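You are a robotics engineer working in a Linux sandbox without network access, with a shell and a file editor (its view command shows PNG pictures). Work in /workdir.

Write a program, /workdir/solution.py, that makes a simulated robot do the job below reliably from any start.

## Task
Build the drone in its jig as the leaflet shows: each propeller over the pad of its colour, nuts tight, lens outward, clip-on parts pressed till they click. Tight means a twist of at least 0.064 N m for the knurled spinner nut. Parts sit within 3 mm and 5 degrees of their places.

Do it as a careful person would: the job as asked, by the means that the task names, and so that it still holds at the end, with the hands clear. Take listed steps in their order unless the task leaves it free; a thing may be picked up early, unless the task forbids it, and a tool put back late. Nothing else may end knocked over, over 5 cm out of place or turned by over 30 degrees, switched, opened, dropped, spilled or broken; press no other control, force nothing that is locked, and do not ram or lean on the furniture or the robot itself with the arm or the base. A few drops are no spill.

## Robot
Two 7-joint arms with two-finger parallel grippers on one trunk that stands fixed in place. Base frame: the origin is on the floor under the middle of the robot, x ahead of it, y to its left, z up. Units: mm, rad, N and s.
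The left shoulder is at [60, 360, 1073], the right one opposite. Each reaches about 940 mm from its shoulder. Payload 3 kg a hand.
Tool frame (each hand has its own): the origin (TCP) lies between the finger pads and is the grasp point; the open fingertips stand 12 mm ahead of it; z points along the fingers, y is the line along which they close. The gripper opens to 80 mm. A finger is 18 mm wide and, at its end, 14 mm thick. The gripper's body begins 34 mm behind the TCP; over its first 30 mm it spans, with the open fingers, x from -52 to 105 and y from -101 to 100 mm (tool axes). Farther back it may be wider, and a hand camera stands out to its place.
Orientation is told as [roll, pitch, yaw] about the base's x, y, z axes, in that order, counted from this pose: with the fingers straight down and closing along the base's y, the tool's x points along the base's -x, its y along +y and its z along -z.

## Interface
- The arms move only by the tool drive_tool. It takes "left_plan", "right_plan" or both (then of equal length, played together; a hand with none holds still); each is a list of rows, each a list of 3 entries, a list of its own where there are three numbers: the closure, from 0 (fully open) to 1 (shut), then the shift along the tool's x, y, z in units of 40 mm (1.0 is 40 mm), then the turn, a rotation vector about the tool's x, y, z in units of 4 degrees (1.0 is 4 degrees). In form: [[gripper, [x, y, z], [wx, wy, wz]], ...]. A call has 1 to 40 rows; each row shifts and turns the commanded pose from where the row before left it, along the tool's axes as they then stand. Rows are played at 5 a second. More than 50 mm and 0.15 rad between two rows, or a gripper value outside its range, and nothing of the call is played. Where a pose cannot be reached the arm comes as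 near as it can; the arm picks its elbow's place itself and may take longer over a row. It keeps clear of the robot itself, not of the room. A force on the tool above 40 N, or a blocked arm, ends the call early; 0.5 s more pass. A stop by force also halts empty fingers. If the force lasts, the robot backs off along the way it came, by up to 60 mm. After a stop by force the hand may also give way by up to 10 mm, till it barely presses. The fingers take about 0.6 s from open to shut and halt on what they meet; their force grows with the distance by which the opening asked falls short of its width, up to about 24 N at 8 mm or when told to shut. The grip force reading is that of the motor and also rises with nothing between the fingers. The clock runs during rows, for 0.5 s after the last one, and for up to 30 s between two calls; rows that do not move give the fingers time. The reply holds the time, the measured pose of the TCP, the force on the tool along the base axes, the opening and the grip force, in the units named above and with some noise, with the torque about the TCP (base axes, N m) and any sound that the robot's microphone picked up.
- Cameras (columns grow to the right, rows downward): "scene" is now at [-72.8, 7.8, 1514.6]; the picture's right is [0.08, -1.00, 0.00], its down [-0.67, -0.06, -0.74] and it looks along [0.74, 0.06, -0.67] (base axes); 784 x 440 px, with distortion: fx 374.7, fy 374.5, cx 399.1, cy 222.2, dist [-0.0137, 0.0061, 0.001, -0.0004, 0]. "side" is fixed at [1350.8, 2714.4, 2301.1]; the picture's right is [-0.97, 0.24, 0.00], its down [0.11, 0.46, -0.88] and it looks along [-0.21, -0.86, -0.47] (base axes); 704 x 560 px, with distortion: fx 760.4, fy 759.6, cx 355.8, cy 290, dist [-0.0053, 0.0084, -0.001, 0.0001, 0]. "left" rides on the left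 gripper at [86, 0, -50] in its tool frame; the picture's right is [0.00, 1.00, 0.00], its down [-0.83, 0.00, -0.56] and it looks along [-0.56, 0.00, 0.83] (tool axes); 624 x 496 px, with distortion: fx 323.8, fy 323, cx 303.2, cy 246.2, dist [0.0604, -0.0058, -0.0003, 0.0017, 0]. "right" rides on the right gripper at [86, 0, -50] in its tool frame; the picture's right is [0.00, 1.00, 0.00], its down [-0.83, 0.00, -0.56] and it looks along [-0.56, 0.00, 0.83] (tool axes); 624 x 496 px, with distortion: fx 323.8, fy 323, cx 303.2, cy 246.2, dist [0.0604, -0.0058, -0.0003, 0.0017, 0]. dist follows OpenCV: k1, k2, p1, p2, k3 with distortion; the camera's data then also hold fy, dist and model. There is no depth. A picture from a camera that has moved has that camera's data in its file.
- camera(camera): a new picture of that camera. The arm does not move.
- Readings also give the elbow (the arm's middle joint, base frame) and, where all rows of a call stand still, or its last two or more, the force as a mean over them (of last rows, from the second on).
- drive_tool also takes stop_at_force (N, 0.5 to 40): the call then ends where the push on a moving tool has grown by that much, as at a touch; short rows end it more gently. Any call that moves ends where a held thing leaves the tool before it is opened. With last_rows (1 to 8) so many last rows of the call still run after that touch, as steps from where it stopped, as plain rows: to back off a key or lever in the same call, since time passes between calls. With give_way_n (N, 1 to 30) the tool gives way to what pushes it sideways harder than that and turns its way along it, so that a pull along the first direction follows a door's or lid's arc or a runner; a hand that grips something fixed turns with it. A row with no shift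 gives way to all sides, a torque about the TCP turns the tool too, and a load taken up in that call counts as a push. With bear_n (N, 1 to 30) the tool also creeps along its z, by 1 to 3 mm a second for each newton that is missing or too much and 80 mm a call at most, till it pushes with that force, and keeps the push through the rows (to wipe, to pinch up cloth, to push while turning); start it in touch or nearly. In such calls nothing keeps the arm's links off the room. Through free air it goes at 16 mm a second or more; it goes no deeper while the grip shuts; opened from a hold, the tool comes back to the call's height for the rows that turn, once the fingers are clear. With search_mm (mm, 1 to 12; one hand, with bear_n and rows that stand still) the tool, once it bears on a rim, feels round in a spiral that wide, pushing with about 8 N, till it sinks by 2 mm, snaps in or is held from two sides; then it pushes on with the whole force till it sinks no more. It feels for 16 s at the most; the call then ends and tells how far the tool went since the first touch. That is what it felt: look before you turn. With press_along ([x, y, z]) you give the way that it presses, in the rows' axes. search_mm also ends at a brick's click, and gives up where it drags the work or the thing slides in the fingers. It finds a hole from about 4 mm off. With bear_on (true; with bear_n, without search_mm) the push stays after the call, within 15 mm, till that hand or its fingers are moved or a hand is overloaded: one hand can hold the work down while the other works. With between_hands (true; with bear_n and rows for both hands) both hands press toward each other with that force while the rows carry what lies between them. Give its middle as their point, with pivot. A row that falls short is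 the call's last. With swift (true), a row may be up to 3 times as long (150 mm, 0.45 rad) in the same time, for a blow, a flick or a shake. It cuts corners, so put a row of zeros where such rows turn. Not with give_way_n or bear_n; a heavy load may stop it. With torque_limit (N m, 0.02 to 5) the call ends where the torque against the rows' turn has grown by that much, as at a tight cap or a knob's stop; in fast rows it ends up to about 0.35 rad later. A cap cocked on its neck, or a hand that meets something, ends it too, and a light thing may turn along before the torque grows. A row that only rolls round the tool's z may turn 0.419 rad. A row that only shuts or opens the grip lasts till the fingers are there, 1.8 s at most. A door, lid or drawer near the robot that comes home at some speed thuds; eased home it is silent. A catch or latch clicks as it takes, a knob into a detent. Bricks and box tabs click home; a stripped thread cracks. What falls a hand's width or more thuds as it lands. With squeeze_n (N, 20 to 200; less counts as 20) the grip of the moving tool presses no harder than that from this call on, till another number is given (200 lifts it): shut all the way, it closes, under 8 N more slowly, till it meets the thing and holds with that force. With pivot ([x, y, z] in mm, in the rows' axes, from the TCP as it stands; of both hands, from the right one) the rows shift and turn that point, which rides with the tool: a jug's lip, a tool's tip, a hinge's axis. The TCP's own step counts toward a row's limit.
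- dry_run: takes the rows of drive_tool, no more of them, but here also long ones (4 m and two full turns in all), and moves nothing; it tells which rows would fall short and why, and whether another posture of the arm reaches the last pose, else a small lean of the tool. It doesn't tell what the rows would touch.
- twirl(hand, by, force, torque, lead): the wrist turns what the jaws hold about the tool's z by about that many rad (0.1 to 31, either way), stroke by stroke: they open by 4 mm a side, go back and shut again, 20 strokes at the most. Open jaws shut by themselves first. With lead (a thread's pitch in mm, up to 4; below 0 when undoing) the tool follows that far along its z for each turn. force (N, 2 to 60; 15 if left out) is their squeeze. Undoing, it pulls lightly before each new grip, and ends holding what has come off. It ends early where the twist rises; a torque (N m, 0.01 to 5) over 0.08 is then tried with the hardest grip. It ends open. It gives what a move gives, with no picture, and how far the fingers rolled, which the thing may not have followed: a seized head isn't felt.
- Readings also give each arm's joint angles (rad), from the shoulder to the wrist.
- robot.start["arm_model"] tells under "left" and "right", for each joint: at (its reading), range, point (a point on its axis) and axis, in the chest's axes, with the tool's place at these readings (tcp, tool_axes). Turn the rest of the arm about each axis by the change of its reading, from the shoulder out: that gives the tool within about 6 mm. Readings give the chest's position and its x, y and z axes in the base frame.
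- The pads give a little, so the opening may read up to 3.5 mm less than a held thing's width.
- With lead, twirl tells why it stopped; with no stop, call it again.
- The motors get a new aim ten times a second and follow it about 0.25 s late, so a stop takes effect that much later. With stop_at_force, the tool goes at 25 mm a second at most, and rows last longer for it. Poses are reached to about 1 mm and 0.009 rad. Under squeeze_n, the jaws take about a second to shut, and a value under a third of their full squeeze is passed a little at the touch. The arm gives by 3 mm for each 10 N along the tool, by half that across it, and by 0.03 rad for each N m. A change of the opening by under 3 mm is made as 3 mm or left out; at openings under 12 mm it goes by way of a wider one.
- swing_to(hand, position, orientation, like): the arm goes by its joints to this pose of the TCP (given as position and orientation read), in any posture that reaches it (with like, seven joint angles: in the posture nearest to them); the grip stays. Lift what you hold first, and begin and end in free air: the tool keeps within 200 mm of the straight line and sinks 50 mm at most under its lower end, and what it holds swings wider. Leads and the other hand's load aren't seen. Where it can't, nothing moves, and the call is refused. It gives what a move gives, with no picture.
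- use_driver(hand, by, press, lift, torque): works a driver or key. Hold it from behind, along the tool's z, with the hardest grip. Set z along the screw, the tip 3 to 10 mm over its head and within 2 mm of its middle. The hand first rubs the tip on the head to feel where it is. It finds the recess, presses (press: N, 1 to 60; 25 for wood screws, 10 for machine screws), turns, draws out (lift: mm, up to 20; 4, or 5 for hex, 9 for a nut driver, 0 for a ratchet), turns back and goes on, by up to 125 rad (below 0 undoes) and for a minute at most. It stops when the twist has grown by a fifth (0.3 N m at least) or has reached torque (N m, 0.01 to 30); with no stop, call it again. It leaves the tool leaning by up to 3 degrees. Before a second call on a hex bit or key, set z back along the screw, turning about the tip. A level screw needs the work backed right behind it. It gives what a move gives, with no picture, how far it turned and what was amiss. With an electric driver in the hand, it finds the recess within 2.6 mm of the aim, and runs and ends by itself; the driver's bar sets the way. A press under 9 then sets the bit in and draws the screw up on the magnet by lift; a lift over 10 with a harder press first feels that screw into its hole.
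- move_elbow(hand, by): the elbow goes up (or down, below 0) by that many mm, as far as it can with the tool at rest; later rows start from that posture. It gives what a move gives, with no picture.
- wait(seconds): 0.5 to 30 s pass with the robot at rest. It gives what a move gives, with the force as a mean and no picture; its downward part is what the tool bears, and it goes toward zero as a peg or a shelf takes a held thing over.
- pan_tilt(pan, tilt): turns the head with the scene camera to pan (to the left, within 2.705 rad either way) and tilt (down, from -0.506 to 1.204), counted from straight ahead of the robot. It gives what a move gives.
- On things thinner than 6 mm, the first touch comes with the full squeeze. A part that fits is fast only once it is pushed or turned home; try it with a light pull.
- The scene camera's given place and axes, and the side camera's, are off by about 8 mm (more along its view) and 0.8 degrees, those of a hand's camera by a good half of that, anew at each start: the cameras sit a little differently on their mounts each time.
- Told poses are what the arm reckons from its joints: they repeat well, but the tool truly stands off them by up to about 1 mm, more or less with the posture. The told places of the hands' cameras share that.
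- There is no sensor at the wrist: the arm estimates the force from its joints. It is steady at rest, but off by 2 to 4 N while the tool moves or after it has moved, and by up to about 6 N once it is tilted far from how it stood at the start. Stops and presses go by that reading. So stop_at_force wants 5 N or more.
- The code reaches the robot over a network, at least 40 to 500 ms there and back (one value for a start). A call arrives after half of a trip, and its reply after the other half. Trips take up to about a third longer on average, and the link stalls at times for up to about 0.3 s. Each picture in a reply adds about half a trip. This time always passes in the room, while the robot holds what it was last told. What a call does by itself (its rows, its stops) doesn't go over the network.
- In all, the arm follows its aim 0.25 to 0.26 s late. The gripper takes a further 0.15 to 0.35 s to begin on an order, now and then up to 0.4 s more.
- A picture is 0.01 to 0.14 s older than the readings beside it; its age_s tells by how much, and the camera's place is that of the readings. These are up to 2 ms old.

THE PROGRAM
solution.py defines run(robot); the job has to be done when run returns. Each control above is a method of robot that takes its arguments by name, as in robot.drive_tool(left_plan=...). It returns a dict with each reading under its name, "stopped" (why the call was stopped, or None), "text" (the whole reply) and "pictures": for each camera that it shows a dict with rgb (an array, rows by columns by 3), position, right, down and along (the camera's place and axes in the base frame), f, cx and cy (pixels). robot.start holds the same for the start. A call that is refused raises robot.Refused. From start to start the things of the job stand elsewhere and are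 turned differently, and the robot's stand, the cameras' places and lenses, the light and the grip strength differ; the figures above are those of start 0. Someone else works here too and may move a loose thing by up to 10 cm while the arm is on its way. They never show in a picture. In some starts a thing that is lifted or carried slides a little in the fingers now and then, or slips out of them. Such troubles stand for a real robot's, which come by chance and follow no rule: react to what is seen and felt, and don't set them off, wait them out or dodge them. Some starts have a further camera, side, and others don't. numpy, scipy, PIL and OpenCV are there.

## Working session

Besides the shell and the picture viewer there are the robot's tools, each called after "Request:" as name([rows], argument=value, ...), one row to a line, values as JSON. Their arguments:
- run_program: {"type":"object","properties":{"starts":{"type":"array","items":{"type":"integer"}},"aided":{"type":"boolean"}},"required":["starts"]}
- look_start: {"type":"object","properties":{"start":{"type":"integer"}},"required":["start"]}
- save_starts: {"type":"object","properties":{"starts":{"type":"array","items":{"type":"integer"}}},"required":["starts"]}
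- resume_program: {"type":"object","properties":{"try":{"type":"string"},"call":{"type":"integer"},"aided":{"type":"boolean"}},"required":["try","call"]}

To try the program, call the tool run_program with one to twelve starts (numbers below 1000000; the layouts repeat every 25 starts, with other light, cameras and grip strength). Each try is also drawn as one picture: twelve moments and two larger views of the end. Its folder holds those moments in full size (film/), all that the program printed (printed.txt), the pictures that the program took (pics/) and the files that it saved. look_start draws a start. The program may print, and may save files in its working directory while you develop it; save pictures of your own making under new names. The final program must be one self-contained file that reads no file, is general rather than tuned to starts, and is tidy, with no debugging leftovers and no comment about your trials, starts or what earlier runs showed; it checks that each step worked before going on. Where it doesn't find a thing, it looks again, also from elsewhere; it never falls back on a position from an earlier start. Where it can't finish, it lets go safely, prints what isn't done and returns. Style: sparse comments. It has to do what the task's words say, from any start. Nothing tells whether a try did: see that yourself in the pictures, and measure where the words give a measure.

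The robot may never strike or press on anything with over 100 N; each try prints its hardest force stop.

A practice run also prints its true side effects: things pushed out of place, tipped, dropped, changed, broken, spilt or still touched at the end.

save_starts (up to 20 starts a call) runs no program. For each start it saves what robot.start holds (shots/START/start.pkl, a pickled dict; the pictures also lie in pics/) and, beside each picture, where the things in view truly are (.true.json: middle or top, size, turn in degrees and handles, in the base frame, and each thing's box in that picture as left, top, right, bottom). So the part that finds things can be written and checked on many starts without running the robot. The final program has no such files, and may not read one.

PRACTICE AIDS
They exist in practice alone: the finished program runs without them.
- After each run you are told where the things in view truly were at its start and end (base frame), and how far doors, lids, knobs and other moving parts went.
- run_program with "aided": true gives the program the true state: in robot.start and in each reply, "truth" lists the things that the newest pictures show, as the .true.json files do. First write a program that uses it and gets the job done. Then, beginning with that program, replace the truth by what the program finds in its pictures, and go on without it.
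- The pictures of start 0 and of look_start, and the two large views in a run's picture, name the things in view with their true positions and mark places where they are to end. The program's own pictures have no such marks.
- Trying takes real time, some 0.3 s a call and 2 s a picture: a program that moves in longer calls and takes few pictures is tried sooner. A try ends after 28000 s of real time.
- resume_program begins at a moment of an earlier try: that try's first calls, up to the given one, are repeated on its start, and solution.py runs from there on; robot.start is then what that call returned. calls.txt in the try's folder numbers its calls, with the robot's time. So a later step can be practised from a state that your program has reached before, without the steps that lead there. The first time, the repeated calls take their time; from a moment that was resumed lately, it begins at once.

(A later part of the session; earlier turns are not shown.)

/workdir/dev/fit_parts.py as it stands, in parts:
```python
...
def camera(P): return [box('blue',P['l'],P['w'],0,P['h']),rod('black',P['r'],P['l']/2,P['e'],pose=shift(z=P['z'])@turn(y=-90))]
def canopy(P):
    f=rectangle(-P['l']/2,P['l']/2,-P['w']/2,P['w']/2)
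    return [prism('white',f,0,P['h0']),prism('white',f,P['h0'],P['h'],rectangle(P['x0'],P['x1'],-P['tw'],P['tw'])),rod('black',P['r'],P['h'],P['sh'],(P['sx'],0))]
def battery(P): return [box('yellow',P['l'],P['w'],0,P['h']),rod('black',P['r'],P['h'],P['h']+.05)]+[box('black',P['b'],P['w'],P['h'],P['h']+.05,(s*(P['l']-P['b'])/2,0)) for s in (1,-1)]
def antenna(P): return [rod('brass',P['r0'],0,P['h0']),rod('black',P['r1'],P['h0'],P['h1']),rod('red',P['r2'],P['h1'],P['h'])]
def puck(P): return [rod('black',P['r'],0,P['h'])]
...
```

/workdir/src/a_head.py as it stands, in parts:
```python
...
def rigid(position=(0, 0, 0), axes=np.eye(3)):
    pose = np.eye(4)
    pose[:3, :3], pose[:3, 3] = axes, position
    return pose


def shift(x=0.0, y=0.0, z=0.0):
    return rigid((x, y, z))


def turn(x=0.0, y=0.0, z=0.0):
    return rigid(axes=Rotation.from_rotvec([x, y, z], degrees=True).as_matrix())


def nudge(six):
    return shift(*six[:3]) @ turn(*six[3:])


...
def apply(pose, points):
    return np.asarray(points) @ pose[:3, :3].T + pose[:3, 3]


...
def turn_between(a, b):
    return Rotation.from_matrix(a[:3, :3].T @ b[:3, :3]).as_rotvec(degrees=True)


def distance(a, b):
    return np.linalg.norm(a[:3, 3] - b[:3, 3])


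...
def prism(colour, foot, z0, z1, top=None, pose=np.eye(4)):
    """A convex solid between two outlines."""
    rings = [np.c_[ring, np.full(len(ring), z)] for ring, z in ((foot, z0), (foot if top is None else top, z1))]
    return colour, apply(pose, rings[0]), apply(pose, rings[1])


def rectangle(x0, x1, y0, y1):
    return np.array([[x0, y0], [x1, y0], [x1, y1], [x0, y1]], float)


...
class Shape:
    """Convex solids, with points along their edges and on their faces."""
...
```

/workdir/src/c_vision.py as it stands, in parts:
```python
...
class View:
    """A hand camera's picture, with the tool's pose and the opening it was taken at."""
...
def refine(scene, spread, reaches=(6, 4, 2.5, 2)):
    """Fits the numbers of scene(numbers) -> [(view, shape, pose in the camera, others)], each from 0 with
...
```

View /workdir/v/a.png

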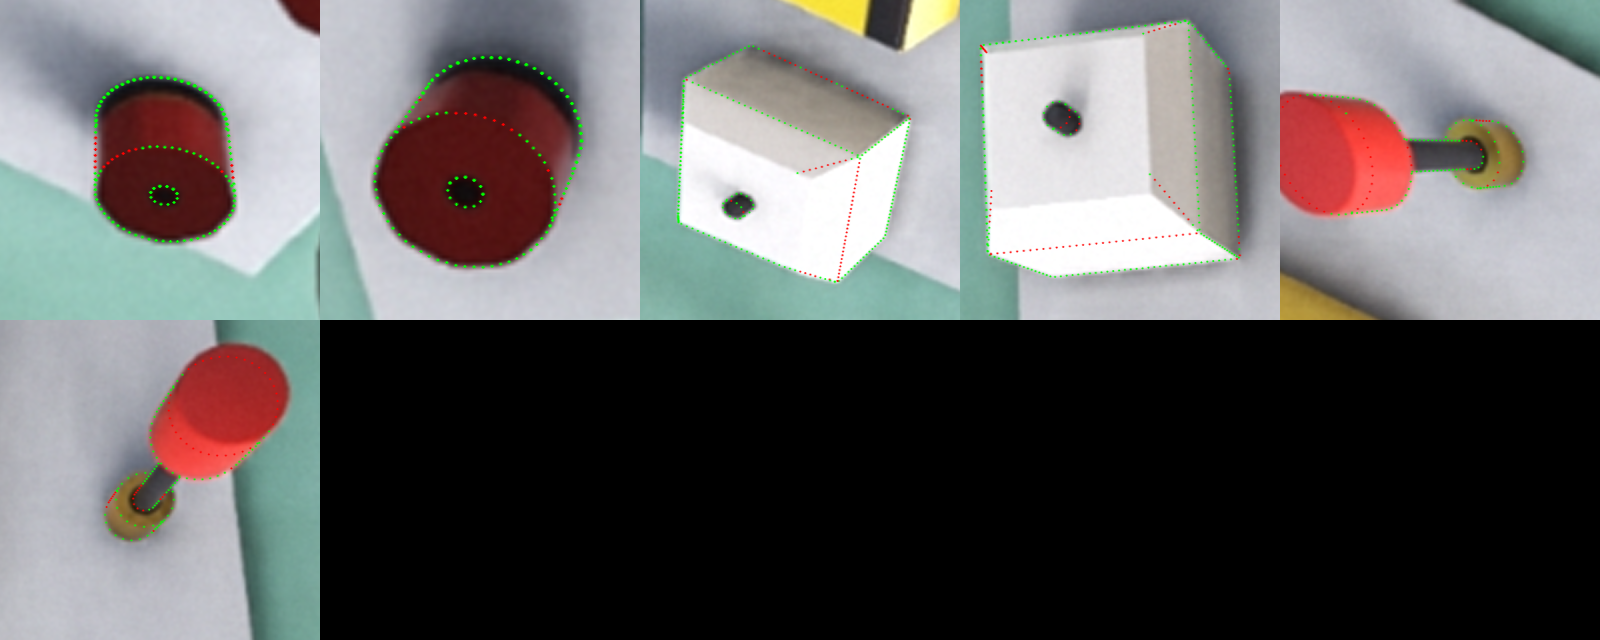

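```bash
cd /workdir; cat > src/b_models.py <<'EOF'


# ---------------------------------------------------------------- the kit (z up from each part's foot)

def walls(length, width, thickness, height, x):
    return ([box("grey", thickness, width, 0, height, (x + s * (length - thickness) / 2, 0)) for s in (1, -1)]
            + [box("grey", length, thickness, 0, height, (x, s * (width - thickness) / 2)) for s in (1, -1)])


def bore(radius, z, at=(0, 0)):
    return rod("hole", radius, z, z + 0.05, at)


PADS = {"near left": ((-84.6, 94.6), "orange"), "near right": ((-84.6, -94.6), "teal"),
        "far left": ((84.6, 94.6), "teal"), "far right": ((84.6, -94.6), "orange")}
STACK_X, CAMERA_X, BATTERY_X, ANTENNA_X = -15.9, -65.7, 49.8, 96.7
SHAFT_TOP, POST_TOP, POST_PITCH = 36.2, 22.5, 15.2


def frame_shape():
    """The drone's frame: z = 0 is the top of its plate, the nose points along -x."""
    solids = [prism("black", rectangle(-81.5, 105.3, -26.75, 26.75), -3.5, 0), rod("brass", 3, 0, 7.9, (ANTENNA_X, 0))]
    for (x, y), colour in PADS.values():
        arm = prism("black", rectangle(32, np.hypot(x, y) - 16.5, -6.85, 6.85), -4.1, -0.4,
                    pose=turn(z=np.degrees(np.arctan2(y, x))))
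        solids += [arm, rod(colour, 17.4, -5.2, 0.2, (x, y)), rod("steel", 2.4, 0.2, 33.6, (x, y)),
                   rod("steel", 2.4, 33.6, SHAFT_TOP, (x, y), 1.5),
                   rod("brass", 1.45, 0, POST_TOP, (STACK_X + POST_PITCH * np.sign(x), POST_PITCH * np.sign(y)))]
    return Shape(solids + walls(67.9, 41, 2.6, 8.4, BATTERY_X) + walls(26, 26, 2.8, 5.5, CAMERA_X), 2.0)


def board_shape(colour):
    solids = [box(colour, 37.9, 37.9, 3.3, 4.8), box("black", 10.2, 10.2, 4.8, 5.6)]
    for x, y in ((1, 1), (1, -1), (-1, 1), (-1, -1)):
        at = (POST_PITCH * x, POST_PITCH * y)
        solids += [rod("grommet", 4.1, 0, 7.8, at), bore(1.75, 7.8, at)]
    return Shape(solids + [box("white", 4.1, 14, 4.8, 7.1, (16.9, 0), turn(z=a)) for a in (0, 90, 180, 270)])


def propeller_shape(colour, hand):
    stations = [(6, 3.6, 2.85), (18, 7.6, 3.4), (36, 8.6, 2.6), (54.6, 6.1, 1.35), (63.3, 2.0, 0.45)]
    rings = [np.array([(x * half, y, 5.2 - hand * x * rise + z) for x, z in ((-1, -0.4), (1, -0.4), (1, 0.4), (-1, 0.4))])
             for y, half, rise in stations]
    blades = [(colour, apply(side, inner), apply(side, outer))
              for side in (turn(), turn(z=180)) for inner, outer in zip(rings, rings[1:])]
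    return Shape([rod(colour, 7, 0, 9.5), bore(2.9, 9.5)] + blades)


def finger_solids(opening):
    tip = np.array([(8.65, -5.2), (8.65, 9.7), (6, 12), (-6, 12), (-8.65, 9.7), (-8.65, -5.2)])
    sideways = np.eye(4)[[0, 2, 1, 3]]
    solids = []
    for side in (1, -1):
        pose = np.diag([1, side, 1, 1]) @ shift(y=opening / 2)
        solids += [prism("pad", tip, 0, 9.35, pose=pose @ sideways), prism("white", tip, 9.35, 14.1, pose=pose @ sideways),
                   prism("white", rectangle(-9.5, 9.5, 18.5, 27), -23, -5.2, rectangle(-8.65, 8.65, 8.1, 15.4), pose),
                   prism("white", rectangle(-10.5, 10.5, 12, 28), -38, -23, pose=pose)]
    return solids


def canopy_shape():
    foot = rectangle(-23.6, 23.6, -23.6, 23.6)
    return Shape([prism("white", foot, 0, 24.5), prism("white", foot, 24.5, 33, foot * 0.71), rod("black", 2.9, 33, 37.5)])


FRAME = frame_shape()
SHAPES = {
    "power board": board_shape("purple"),
    "flight board": board_shape("green"),
    "nose camera": Shape([box("blue", 18.4, 18.4, 0, 20.5), rod("black", 5.8, 9.2, 18.5, pose=shift(z=13.4) @ turn(y=-90))]),
    "canopy": canopy_shape(),
    "battery": Shape([box("yellow", 59.7, 33.3, 0, 27), bore(6.3, 27)]
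                     + [box("black", 8.7, 33.3, 27, 27.05, (x, 0)) for x in (25.5, -25.5)]),
    "motor": Shape([rod("black", 13.5, 0, 4), rod("red", 13.65, 4, 18.8), bore(2.75, 18.8)]),
    "orange propeller": propeller_shape("orange", 1),
    "teal propeller": propeller_shape("teal", -1),
    "nut": Shape([rod("steel", 7.9, 0, 12.1), rod("steel", 7.9, 12.1, 15.6, tip=6.7), rod("steel", 6.7, 15.6, 21, tip=2)], 1.2),
    "antenna": Shape([rod("brass", 5.9, 0, 11.8), rod("black", 2.4, 11.8, 49.8), rod("red", 7.9, 49.8, 63)]),
    "puck": Shape([rod("black", 12.9, 0, 11.8)]),
}
EOF
cat > dev/xlib.py <<'EOF'


# ---- experiment helpers (start 0 only)
import pickle
DOWN = rigid(axes=np.diag([-1.0, 1, -1]))
MOUNT = {'left': TOLD_CAMERA @ nudge([2.54, -2.18, 3.53, .15, -.06, .32]), 'right': TOLD_CAMERA @ nudge([4.6, 1.58, 1.0, .35, -.43, -.3])}
FP = shift(769.3, 61.35, 783.3) @ turn(z=-0.1)
def lean(az, tilt): return turn(z=az) @ turn(y=-tilt) @ turn(z=180) @ DOWN
class H:
    def __init__(s, robot, side, log):
        s.r, s.side, s.log = robot, side, log; s.last = robot.start; s.bias = np.zeros(3); s.g = 0.0
    def tool(s):
        return rigid(np.array(s.last[s.side + '_position']) - s.bias, Rotation.from_euler('xyz', s.last[s.side + '_orientation']).as_matrix()) @ DOWN
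    def say(s, tag, T=None):
        r = s.last; t = s.tool()
        extra = {k: v for k, v in r.items() if not k.startswith(('left', 'right', 'chest', 'head')) and k not in ('text', 'pictures', 'truth', 'clock', 'stopped')}
        print(tag, 'p', np.round(t[:3, 3], 1), '' if T is None else f'e {np.round(t[:3,3]-T[:3,3],1)} {np.round(turn_between(T,t),1)}', 'F', r[s.side + '_ft_force'], 'Tz', r[s.side + '_ft_torque'][2], 'w', r[s.side + '_grip_width'], r[s.side + '_grasp_force'], 'q7', r[s.side + '_joint angles'][6], r['stopped'] or '', extra or '')
    def drive(s, rows, **kw):
        for i in range(0, len(rows), 40):
            s.last = s.r.drive_tool(**{s.side + '_plan': rows[i:i + 40]}, **kw)
    def rows(s, poses, step=30, ang=8):
        out = []; a = s.tool()
        for b in poses:
            rv = turn_between(a, b); n = int(max(1, np.ceil(distance(a, b) / step), np.ceil(np.linalg.norm(rv) / ang)))
            R = a[:3, :3]
            for i in range(n):
                out.append([s.g, (R.T @ (b[:3, 3] - a[:3, 3]) / n / 40).tolist(), (rv / n / 4).tolist()]); R = R @ turn(*(rv / n))[:3, :3]
            a = b
        return out
    def go(s, *poses, tag=None, step=30, **kw):
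        s.drive(s.rows(poses, step), **kw)
        if tag: s.say(tag, poses[-1])
    def still(s, n=1, tag=None, **kw):
        s.drive([[s.g, [0, 0, 0], [0, 0, 0]]] * n, **kw)
        if tag: s.say(tag)
    def grip(s, w, tag=None, **kw):
        s.g = float(np.clip(1 - w / 80, 0, 1)); s.still(1, tag, **kw)
    def look(s, name):
        pic = s.r.camera(camera=s.side)['pictures'][s.side]
        v = View(pic, s.last[s.side + '_grip_width'])
        s.bias = np.array(s.last[s.side + '_position']) - v.tool[:3, 3]
        s.log.append(dict(name=name, pic=pic, hand=s.side, last={k: x for k, x in s.last.items() if k != 'pictures'}))
        cv2.imwrite(f'my_{name}.png', pic['rgb'][:, :, ::-1]); pickle.dump(s.log, open('shots.pkl', 'wb'))
        return v
    def inhand(s, v, kind, G):
        c = inv(MOUNT[s.side]); f = Shape(finger_solids(v.opening))
        x, q = refine(lambda x: [(v, SHAPES[kind], c @ G @ nudge(x), [(f, c)])], [2, .7, 1.5, 1, 3, 1.5], (8, 5, 3, 2))
        print('  inhand', np.round(x, 2), round(q, 2)); return G @ nudge(x)
    def frame(s, v, kind, G, others=()):
        c = inv(MOUNT[s.side]); f = Shape(finger_solids(v.opening)); W = c @ inv(v.tool)
        x, q = refine(lambda x: [(v, FRAME, W @ FP @ shift(*x), [(f, c), (SHAPES[kind], c @ G)] + [(SHAPES[k], W @ FP @ p) for k, p in others])], [1, 1, .5], (4, 3, 2))
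        print('  frame', np.round(x, 2), round(q, 2)); return FP @ shift(*x)
    def pick(s, kind, P, tilt, height, w, az=0, back=0):
        T = P @ turn(z=az) @ shift(-back, 0, height) @ lean(0, tilt)
        s.g = 1 - w / 80
        s.go(shift(z=70) @ T, tag='over'); s.go(T, step=12, tag='at'); s.grip(0, 'shut'); s.go(shift(z=80) @ s.tool(), step=20, tag='up')
        return inv(T) @ P
    def put(s, kind, G, seat, entry, name, others=(), force=12):
        s.go(shift(z=entry + 45) @ FP @ seat @ inv(G)); s.go(shift(z=entry + 7) @ FP @ seat @ inv(G), step=15, tag='hover'); s.still()
        v = s.look(name); G = s.inhand(v, kind, G); F = s.frame(v, kind, G, others)
        T = F @ seat @ inv(G)
        s.go(shift(z=entry + 2) @ T, tag='aim')
        s.go(shift(z=-2) @ T, step=3, stop_at_force=7); s.say('down', T)
        s.still(10, bear_n=force, press_along=(s.tool()[:3, :3].T @ -Z).tolist()); s.say('bear', T)
        return T, G
EOF
cat > dev/ex3.py <<'EOF'
def run(robot):
    log = []; R = H(robot, 'right', log); L = H(robot, 'left', log)
    R.look('s'); L.go(shift(400, 480, 1000) @ DOWN); R.last = L.last
    T = shift(650, -200, 900)
    R.go(T @ turn(z=90) @ DOWN, T @ lean(7, 15), tag='flip')
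    T = T @ lean(7, 15)
    for i in range(3): R.go(T, tag='again')
    for d in (0.3, 0.3, 0.3, 1, -2): R.go(shift(x=d) @ R.tool(), tag=f'step {d}')
    R.still(2, 'still'); R.still(2, 'still')
    P = shift(810.7, -121.7, 748.6) @ turn(z=6.8)
    G = R.pick('power board', P, 15, 15, 52, back=2.5)
    T, G = R.put('power board', G, shift(STACK_X), POST_TOP, 'b1')
    print(R.last['text'].replace('\n', ' | '))
    R.still(10, bear_n=25, press_along=(R.tool()[:3, :3].T @ -Z).tolist()); R.say('bear25', T)
    R.look('b2'); R.grip(50, 'open'); R.go(shift(z=60) @ R.tool()); R.look('b3')
EOF
cat src/[abc]_*.py dev/xlib.py dev/ex3.py > solution.py; python3 -c "exec(open('solution.py').read())"
```

```text
(no output)
```

Request:
run_program(starts=[0])

```text
start 0: the program ran to its end; ended at 40 s after 29 calls; force stops 0; side effects: none; picture: runs/005_start0/film.png
truly, at the start (base frame, mm): motor middle [672.0, -139.0, 757.0], turned -83.0 degrees; propeller middle [626.0, 395.0, 760.0], turned -98.0 degrees; motor middle [680.0, -204.0, 757.0], turned -83.0 degrees; propeller middle [696.0, 386.0, 760.0], turned -98.0 degrees; motor middle [737.0, -132.0, 757.0], turned -83.0 degrees; propeller middle [765.0, 376.0, 760.0], turned -98.0 degrees; motor middle [745.0, -196.0, 757.0], turned -83.0 degrees; propeller middle [834.0, 367.0, 760.0], turned -98.0 degrees; power board middle [811.0, -123.0, 752.0], turned -83.0 degrees; flight board middle [820.0, -197.0, 752.0], turned -83.0 degrees; knurled spinner nut middle [613.0, 294.0, 758.0], turned -98.0 degrees; knurled spinner nut middle [682.0, 285.0, 758.0], turned -98.0 degrees; knurled spinner nut middle [751.0, 275.0, 758.0], turned -98.0 degrees; knurled spinner nut middle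 [821.0, 266.0, 758.0], turned -98.0 degrees; nose camera middle [689.0, -273.0, 758.0], turned -83.0 degrees; canopy middle [896.0, -116.0, 767.0], turned -83.0 degrees
truly, at the end (base frame, mm): motor middle [672.0, -139.0, 757.0], turned -83.0 degrees; propeller middle [626.0, 395.0, 760.0], turned -98.0 degrees; motor middle [680.0, -204.0, 757.0], turned -83.0 degrees; propeller middle [696.0, 386.0, 760.0], turned -98.0 degrees; motor middle [737.0, -132.0, 757.0], turned -83.0 degrees; propeller middle [765.0, 376.0, 760.0], turned -98.0 degrees; motor middle [745.0, -196.0, 757.0], turned -83.0 degrees; propeller middle [834.0, 367.0, 760.0], turned -98.0 degrees; power board middle [755.0, 63.0, 786.0], turned -90.0 degrees; flight board middle [820.0, -197.0, 752.0], turned -83.0 degrees; knurled spinner nut middle [613.0, 294.0, 758.0], turned -98.0 degrees; knurled spinner nut middle [682.0, 285.0, 758.0], turned -98.0 degrees; knurled spinner nut middle [751.0, 275.0, 758.0], turned -98.0 degrees; knurled spinner nut middle [821.0, 266.0, 758.0], turned -98.0 degrees; nose camera middle [689.0, -273.0, 758.0], turned -83.0 degrees; canopy middle [896.0, -116.0, 767.0], turned -83.0 degrees
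 1 p [ 651.8 -200.2  899.5] e [0.  0.1 0.1] [0. 0. 0.] F [-2.3, 0.9, -1.4] Tz -0.35 w 80.0 0.0 q7 -2.656  
step -2 p [ 649.8 -200.4  899.5] e [ 0.  -0.2  0. ] [0. 0. 0.] F [-1.5, 0.9, -1.3] Tz -0.22 w 80.0 0.1 q7 -2.656  
still p [ 649.8 -200.4  899.5]  F [-1.5, 0.9, -1.3] Tz -0.21 w 80.0 0.0 q7 -2.656  
still p [ 649.8 -200.4  899.5]  F [-1.5, 0.9, -1.0] Tz -0.21 w 80.0 0.0 q7 -2.656  
over p [ 808.3 -122.1  833.6] e [ 0.1 -0.1  0. ] [-0.1 -0.1 -0.1] F [-1.5, 0.9, -0.6] Tz -0.32 w 52.0 0.1 q7 -2.67  
at p [ 808.8 -122.1  764.3] e [ 0.6 -0.1  0.7] [0.2 0.1 0. ] F [-1.3, 1.1, 0.0] Tz -0.35 w 52.0 0.0 q7 -2.655  
shut p [ 808.7 -122.2  764. ]  F [-1.5, 1.5, 0.7] Tz -0.22 w 38.0 23.8 q7 -2.648  
up p [ 808.3 -121.6  842.8] e [-0.4  0.6 -1.2] [-0.  -0.1  0. ] F [-0.5, 0.3, -1.5] Tz -0.23 w 38.0 24.0 q7 -2.679  
hover p [750.5  61.5 827.9] e [-0.4  0.1  0.1] [-0.1 -0.2  0.2] F [-0.5, -0.2, -0.4] Tz -0.33 w 38.0 23.3 q7 -2.309  
  inhand [ 0.04 -0.13 -0.34 -0.21  0.07  0.2 ] 0.79
  frame [-0.45  0.04 -0.05] 0.28
aim p [750.4  61.6 822.7] e [-0.   0.1 -0.4] [-0.2 -0.3 -0. ] F [-1.0, 0.5, -0.1] Tz -0.21 w 38.0 24.1 q7 -2.307  
down p [750.6  62.1 798.3] e [ 0.2  0.6 -0.3] [0.1 0.1 0. ] F [-0.3, -0.5, 2.5] Tz -0.13 w 38.0 23.9 q7 -2.297  
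bear p [751.6  62.6 798.4] e [ 1.2  1.1 -0.2] [ 0.  -0.1  0. ] F [-3.3, -1.4, 12.2] Tz -0.17 w 38.0 23.8 q7 -2.3  
clock: 34.1 | left_position: [399.2, 480.9, 1000.6] | left_orientation: [0.0, -0.001, 0.0] | left_ft_force: [-0.1, -0.5, 1.2] | left_mean force: [-0.05, -0.52, 1.26] | left_ft_torque: [-0.04, -0.03, -0.06] | left_grip_width: 80.0 | left_grasp_force: 0.1 | left_joint angles: [-0.101, -0.501, -0.25, 2.754, -0.154, 0.881, -0.223] | left_elbow: [-23.0, 371.9, 1389.2] | right_position: [752.0, 61.4, 798.2] | right_orientation: [-0.004, 0.262, 3.135] | right_ft_force: [-3.3, -1.4, 12.2] | right_mean force: [-3.12, -1.75, 10.98] | right_ft_torque: [-0.27, 0.1, -0.17] | right_grip_width: 38.0 | right_grasp_force: 23.8 | right_joint angles: [0.401, 1.138, 0.267, 1.065, -0.527, 0.78, -2.3] | right_elbow: [346.2, -215.0, 1132.9] | right joints allow a turn about the tool's z of: [4.887, -1.396] | chest position: [-0.5, 0.0, 1073.2] | chest axes: [[1.0, 0.0, 0.0004], [0.0, 1.0, 0.0], [-0.0004, 0.0, 1.0]] | head pan, tilt: [0.086, 0.731]
bear25 p [752.4  63.1 798.1] e [ 2.   1.6 -0.5] [0.3 0.5 0. ] F [-6.2, -5.2, 25.9] Tz -0.14 w 38.1 24.5 q7 -2.295  
open p [752.3  63.1 798. ]  F [-1.0, -1.4, 0.3] Tz -0.02 w 50.1 0.0 q7 -2.293
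```

```bash
cd /workdir && ls -R src dev | head -60 && cat src/a_head.py
```

```text
dev:
P_frame.pkl
P_frame2.pkl
P_frame3.pkl
P_frame4.pkl
P_frame5.pkl
base.py
cal0.pkl
dims.py
ex1.py
ex2.py
ex3.py
fit_fing.py
fit_frame.py
fit_parts.py
geo.py
mont.py
t1.py
t2.py
t3.py
t4.py
t5.py
xlib.py

src:
a_head.py
b_models.py
c_vision.py
"""Builds the drone in its jig as the leaflet shows.

Things are found by fitting their known shapes to the hand cameras' pictures. The far half of the
jig is out of reach of an upright hand, so parts are taken and set with the hand leaning outward.
Units: mm, N, s, and degrees unless a name says otherwise.
"""
import cv2
import numpy as np
from scipy.spatial.transform import Rotation

X, Y, Z = np.eye(3)


# ---------------------------------------------------------------- poses (4 x 4 matrices)

def rigid(position=(0, 0, 0), axes=np.eye(3)):
    pose = np.eye(4)
    pose[:3, :3], pose[:3, 3] = axes, position
    return pose


def shift(x=0.0, y=0.0, z=0.0):
    return rigid((x, y, z))


def turn(x=0.0, y=0.0, z=0.0):
    return rigid(axes=Rotation.from_rotvec([x, y, z], degrees=True).as_matrix())


def nudge(six):
    return shift(*six[:3]) @ turn(*six[3:])


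def inv(pose):
    return rigid(-pose[:3, :3].T @ pose[:3, 3], pose[:3, :3].T)


def apply(pose, points):
    return np.asarray(points) @ pose[:3, :3].T + pose[:3, 3]


def unit(v):
    return v / np.maximum(np.linalg.norm(v, axis=-1, keepdims=True), 1e-9)


def wrap(angle, period=360.0):
    return (angle + period / 2) % period - period / 2


def yaw_of(pose):
    return np.degrees(np.arctan2(pose[1, 0] - pose[0, 1], pose[0, 0] + pose[1, 1]))


def tilt_of(pose):
    return np.degrees(np.arccos(np.clip(pose[2, 2], -1, 1)))


def turn_between(a, b):
    return Rotation.from_matrix(a[:3, :3].T @ b[:3, :3]).as_rotvec(degrees=True)


def distance(a, b):
    return np.linalg.norm(a[:3, 3] - b[:3, 3])


# ---------------------------------------------------------------- shapes

def prism(colour, foot, z0, z1, top=None, pose=np.eye(4)):
    """A convex solid between two outlines."""
    rings = [np.c_[ring, np.full(len(ring), z)] for ring, z in ((foot, z0), (foot if top is None else top, z1))]
    return colour, apply(pose, rings[0]), apply(pose, rings[1])


def rectangle(x0, x1, y0, y1):
    return np.array([[x0, y0], [x1, y0], [x1, y1], [x0, y1]], float)


def box(colour, length, width, z0, z1, at=(0, 0), pose=np.eye(4)):
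    return prism(colour, rectangle(-length / 2, length / 2, -width / 2, width / 2) + at, z0, z1, pose=pose)


def rod(colour, radius, z0, z1, at=(0, 0), tip=None, pose=np.eye(4)):
    angles = np.linspace(0, 2 * np.pi, 20 if radius > 4 else 12, endpoint=False)
    circle = np.c_[np.cos(angles), np.sin(angles)]
    return prism(colour, radius * circle + at, z0, z1, (tip or radius) * circle + at, pose)


class Shape:
    """Convex solids, with points along their edges and on their faces."""

    def __init__(self, solids, spacing=1.5):
        self.colours = np.array([solid[0] for solid in solids])
        self.corners = np.vstack([np.vstack(solid[1:]) for solid in solids])
        normals, offsets, edges, spots, self.solids = [], [], [], [], []
        first = 0
        for index, (_, foot, top) in enumerate(solids):
            n, base = len(foot), len(normals)
            middle = (foot.mean(0) + top.mean(0)) / 2
            faces = [np.array([foot[i], foot[(i + 1) % n], top[(i + 1) % n], top[i]]) for i in range(n)]
            for face in faces + [foot, top]:
                centre = face.mean(0)
                area = np.cross(face - centre, np.roll(face, -1, 0) - centre).sum(0)
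                normal = unit(area) * np.sign(area @ (centre - middle))
                inner = (face + centre) / 2
                spots += [(*p, len(normals), index, np.linalg.norm(area) / len(inner)) for p in inner]
                normals.append(normal)
                offsets.append(normal @ centre)
            for i in range(n):
                j = (i + 1) % n
                edges += [(first + i, first + j, base + i, base + n, index),
                          (first + n + i, first + n + j, base + i, base + n + 1, index),
                          (first + j, first + n + j, base + i, base + j, index)]
            radius = np.linalg.norm(np.vstack([foot, top]) - middle, axis=1).max()
            self.solids.append((slice(base, len(normals)), middle, radius))
            first += 2 * n
        self.normals, self.offsets, self.spots = np.array(normals), np.array(offsets), np.array(spots)
        edges = np.array(edges)
        length = np.linalg.norm(self.corners[edges[:, 1]] - self.corners[edges[:, 0]], axis=1)
        counts = np.maximum(np.round(length / spacing), length > 0.5).astype(int)
        self.edges = np.repeat(edges, counts, axis=0)
        self.along = np.concatenate([(np.arange(n) + 0.5) / max(n, 1) for n in counts])[:, None]
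        start, end = self.corners[self.edges[:, 0]], self.corners[self.edges[:, 1]]
        self.points, self.tangents = start + self.along * (end - start), unit(end - start)

    def cast(self, eye, rays):
        """Distance along each ray to the first solid, and that solid's colour."""
        depth, colour = np.full(len(rays), np.inf), np.full(len(rays), "", dtype=self.colours.dtype)
        gaps = self.offsets - self.normals @ eye
        for (faces, middle, radius), own in zip(self.solids, self.colours):
            to = middle - eye
            near = np.flatnonzero(to @ to - (rays @ to) ** 2 < radius ** 2)
            if len(near):
                slope = rays[near] @ self.normals[faces].T
                t = gaps[faces] / np.where(abs(slope) < 1e-9, 1e-9, slope)
                enter = np.where(slope < 0, t, 0).max(1)
                hit = (enter < np.where(slope >= 0, t, np.inf).min(1)) & (enter < depth[near])
                depth[near[hit]], colour[near[hit]] = enter[hit], own
        return depth, colour

    def outline(self, eye, others=()):
        """Indices of the edge points that show from eye; others are (shape, pose in this shape's axes)."""
        front = self.normals @ eye > self.offsets
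        a, b = self.edges[:, 2], self.edges[:, 3]
        rim = front[a] != front[b]
        crease = front[a] & front[b] & ((self.normals[a] * self.normals[b]).sum(1) < 0.6)
        index = np.flatnonzero(rim | crease)
        sight = self.points[index] - eye
        outward = unit(np.cross(sight, self.tangents[index]))
        outward *= np.sign(((self.normals[a] + self.normals[b])[index] * outward).sum(1))[:, None]
        rays, own = unit(sight + 0.4 * outward * rim[index, None]), np.linalg.norm(sight, axis=1)
        depth, colour = self.cast(eye, rays)
        seam = rim[index] & (colour == self.colours[self.edges[index, 4]]) & (depth < own + 2)
        return index[(np.minimum(depth, cast_all(others, eye, rays)) > own - 1.2) & ~seam]


def cast_all(bodies, eye, rays):
    depth = np.full(len(rays), np.inf)
    for shape, pose in bodies:
        depth = np.minimum(depth, shape.cast(apply(inv(pose), eye), rays @ pose[:3, :3])[0])
    return depth
```

```bash
cd /workdir && cat src/b_models.py src/c_vision.py
```

```text
# ---------------------------------------------------------------- the kit (z up from each part's foot)

def walls(length, width, thickness, height, x):
    return ([box("grey", thickness, width, 0, height, (x + s * (length - thickness) / 2, 0)) for s in (1, -1)]
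            + [box("grey", length, thickness, 0, height, (x, s * (width - thickness) / 2)) for s in (1, -1)])


def bore(radius, z, at=(0, 0)):
    return rod("hole", radius, z, z + 0.05, at)


PADS = {"near left": ((-84.6, 94.6), "orange"), "near right": ((-84.6, -94.6), "teal"),
        "far left": ((84.6, 94.6), "teal"), "far right": ((84.6, -94.6), "orange")}
STACK_X, CAMERA_X, BATTERY_X, ANTENNA_X = -15.9, -65.7, 49.8, 96.7
SHAFT_TOP, POST_TOP, POST_PITCH = 36.2, 22.5, 15.2


def frame_shape():
    """The drone's frame: z = 0 is the top of its plate, the nose points along -x."""
    solids = [prism("black", rectangle(-81.5, 105.3, -26.75, 26.75), -3.5, 0), rod("brass", 3, 0, 7.9, (ANTENNA_X, 0))]
    for (x, y), colour in PADS.values():
        arm = prism("black", rectangle(32, np.hypot(x, y) - 16.5, -6.85, 6.85), -4.1, -0.4,
                    pose=turn(z=np.degrees(np.arctan2(y, x))))
        solids += [arm, rod(colour, 17.4, -5.2, 0.2, (x, y)), rod("steel", 2.4, 0.2, 33.6, (x, y)),
                   rod("steel", 2.4, 33.6, SHAFT_TOP, (x, y), 1.5),
                   rod("brass", 1.45, 0, POST_TOP, (STACK_X + POST_PITCH * np.sign(x), POST_PITCH * np.sign(y)))]
    return Shape(solids + walls(67.9, 41, 2.6, 8.4, BATTERY_X) + walls(26, 26, 2.8, 5.5, CAMERA_X), 2.0)


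def board_shape(colour):
    solids = [box(colour, 37.9, 37.9, 3.3, 4.8), box("black", 10.2, 10.2, 4.8, 5.6)]
    for x, y in ((1, 1), (1, -1), (-1, 1), (-1, -1)):
        at = (POST_PITCH * x, POST_PITCH * y)
        solids += [rod("grommet", 4.1, 0, 7.8, at), bore(1.75, 7.8, at)]
    return Shape(solids + [box("white", 4.1, 14, 4.8, 7.1, (16.9, 0), turn(z=a)) for a in (0, 90, 180, 270)])


def propeller_shape(colour, hand):
    stations = [(6, 3.6, 2.85), (18, 7.6, 3.4), (36, 8.6, 2.6), (54.6, 6.1, 1.35), (63.3, 2.0, 0.45)]
    rings = [np.array([(x * half, y, 5.2 - hand * x * rise + z) for x, z in ((-1, -0.4), (1, -0.4), (1, 0.4), (-1, 0.4))])
             for y, half, rise in stations]
    blades = [(colour, apply(side, inner), apply(side, outer))
              for side in (turn(), turn(z=180)) for inner, outer in zip(rings, rings[1:])]
    return Shape([rod(colour, 7, 0, 9.5), bore(2.9, 9.5)] + blades)


def finger_solids(opening):
    tip = np.array([(8.65, -5.2), (8.65, 9.7), (6, 12), (-6, 12), (-8.65, 9.7), (-8.65, -5.2)])
    sideways = np.eye(4)[[0, 2, 1, 3]]
    solids = []
    for side in (1, -1):
        pose = np.diag([1, side, 1, 1]) @ shift(y=opening / 2)
        solids += [prism("pad", tip, 0, 9.35, pose=pose @ sideways), prism("white", tip, 9.35, 14.1, pose=pose @ sideways),
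                   prism("white", rectangle(-9.5, 9.5, 18.5, 27), -23, -5.2, rectangle(-8.65, 8.65, 8.1, 15.4), pose),
                   prism("white", rectangle(-10.5, 10.5, 12, 28), -38, -23, pose=pose)]
    return solids


def canopy_shape():
    foot = rectangle(-23.6, 23.6, -23.6, 23.6)
    return Shape([prism("white", foot, 0, 24.5), prism("white", foot, 24.5, 33, foot * 0.71), rod("black", 2.9, 33, 37.5)])


FRAME = frame_shape()
SHAPES = {
    "power board": board_shape("purple"),
    "flight board": board_shape("green"),
    "nose camera": Shape([box("blue", 18.4, 18.4, 0, 20.5), rod("black", 5.8, 9.2, 18.5, pose=shift(z=13.4) @ turn(y=-90))]),
    "canopy": canopy_shape(),
    "battery": Shape([box("yellow", 59.7, 33.3, 0, 27), bore(6.3, 27)]
                     + [box("black", 8.7, 33.3, 27, 27.05, (x, 0)) for x in (25.5, -25.5)]),
    "motor": Shape([rod("black", 13.5, 0, 4), rod("red", 13.65, 4, 18.8), bore(2.75, 18.8)]),
    "orange propeller": propeller_shape("orange", 1),
    "teal propeller": propeller_shape("teal", -1),
    "nut": Shape([rod("steel", 7.9, 0, 12.1), rod("steel", 7.9, 12.1, 15.6, tip=6.7), rod("steel", 6.7, 15.6, 21, tip=2)], 1.2),
    "antenna": Shape([rod("brass", 5.9, 0, 11.8), rod("black", 2.4, 11.8, 49.8), rod("red", 7.9, 49.8, 63)]),
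    "puck": Shape([rod("black", 12.9, 0, 11.8)]),
}


# ---------------------------------------------------------------- pictures

TOLD_CAMERA = rigid((86, 0, -50), np.array([[0, -0.8274, -0.5617], [1, 0, 0], [0, -0.5617, 0.8274]]))


class View:
    """A hand camera's picture, with the tool's pose and the opening it was taken at."""

    def __init__(self, picture, opening):
        axes = Rotation.from_matrix(np.array([picture[k] for k in ("right", "down", "along")]).T).as_matrix()
        self.tool = rigid(picture["position"], axes) @ inv(TOLD_CAMERA)
        self.opening = opening
        self.focal = np.array([picture["f"], picture.get("fy", picture["f"])])
        self.centre = np.array([picture["cx"], picture["cy"]])
        self.dist = np.array(picture.get("dist", np.zeros(5)), float)
        self.rgb = np.ascontiguousarray(picture["rgb"][:, :, :3])
        self.size = np.array(self.rgb.shape[1::-1])
        self.smooth = cv2.GaussianBlur(self.rgb.astype(np.float32), (0, 0), 0.6)

    def project(self, points):
        xy = points[..., :2] / np.maximum(points[..., 2:], 1.0)
        xy = np.clip(xy, -1.6, 1.6)
        x, y = xy[..., 0], xy[..., 1]
        k1, k2, p1, p2, k3 = self.dist
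        r2 = x * x + y * y
        radial = 1 + r2 * (k1 + r2 * (k2 + r2 * k3))
        bent = np.stack([x * radial + 2 * p1 * x * y + p2 * (r2 + 2 * x * x),
                         y * radial + p1 * (r2 + 2 * y * y) + 2 * p2 * x * y], -1)
        return bent * self.focal + self.centre

    def shows(self, pixels, margin=3):
        return ((pixels > margin) & (pixels < self.size - 1 - margin)).all(-1)

    def sample(self, image, pixels):
        pixels = pixels.astype(np.float32)
        return cv2.remap(image, pixels[..., 0], pixels[..., 1], cv2.INTER_LINEAR, borderMode=cv2.BORDER_REPLICATE)


class Match:
    """The picture's edges next to a shape's outline; pose is the shape's in the camera's axes."""

    def __init__(self, view, shape, pose, others, reach):
        self.view = view
        index = shape.outline(inv(pose)[:3, 3], [(s, inv(pose) @ p) for s, p in others])
        pixels = view.project(apply(pose, shape.points[index]))
        inside = view.shows(pixels, reach + 2)
        self.index, pixels = index[inside], pixels[inside]
        self.points = shape.points[self.index]
        tangent = unit(view.project(apply(pose, self.points + 0.1 * shape.tangents[self.index])) - pixels)
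        self.normal = tangent[:, ::-1] * [-1, 1]
        self.found, self.weight = pixels, np.zeros(len(pixels))
        if len(pixels) == 0:
            return
        steps = np.arange(-reach - 1, reach + 1.01, 0.5)
        line = pixels[:, None] + steps[None, :, None] * self.normal[:, None]
        profile = sum(view.sample(view.smooth, line + s * tangent[:, None]) for s in (-1.2, 0, 1.2)) / 3
        slope = np.linalg.norm(profile[:, 2:] - profile[:, :-2], axis=2)
        low, mid, high = slope[:, :-2], slope[:, 1:-1], slope[:, 2:]
        steps = steps[2:-2]
        merit = np.sqrt(mid) * ((mid >= low) & (mid > high)) * np.exp(-0.7 * (steps / reach) ** 2)
        rows, best = np.arange(len(pixels)), merit.argmax(1)
        low, mid, high = low[rows, best], mid[rows, best], high[rows, best]
        fine = np.clip(0.25 * (high - low) / np.maximum(2 * mid - low - high, 1e-3), -0.25, 0.25)
        self.found = pixels + (steps[best] + fine)[:, None] * self.normal
        self.weight = np.clip((mid - 4) / 14, 0, 1) * (merit[rows, best] > 0)

    def errors(self, pose):
        return ((self.view.project(apply(pose, self.points)) - self.found) * self.normal).sum(1)


def refine(scene, spread, reaches=(6, 4, 2.5, 2)):
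    """Fits the numbers of scene(numbers) -> [(view, shape, pose in the camera, others)], each from 0 with
    the given prior spread. Returns them and the share of the outline that lies on the pictures' edges."""
    spread = np.asarray(spread, float)
    numbers = np.zeros(len(spread))
    for reach in reaches:
        matches = [Match(*sight, reach) for sight in scene(numbers)]
        weight = np.concatenate([m.weight for m in matches])
        if len(weight) < 12:
            return numbers, 0.0

        def errors(values):
            return np.concatenate([m.errors(sight[2]) for m, sight in zip(matches, scene(values))])

        error = errors(numbers)
        slopes = np.array([(errors(numbers + 0.01 * e) - error) / 0.01 for e in np.eye(len(spread))]).T
        step = np.zeros(len(spread))
        for scale in np.geomspace(reach / 2, reach / 5, 6):
            w = 0.25 * weight / (1 + ((error + slopes @ step) / scale) ** 2) ** 2
            step = -np.linalg.solve((slopes.T * w) @ slopes + np.diag(spread ** -2),
                                    (slopes.T * w) @ error + numbers / spread ** 2)
        numbers = numbers + step
    return numbers, float(np.mean((abs(errors(numbers)) < 1.0) * (weight > 0.15)))
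```

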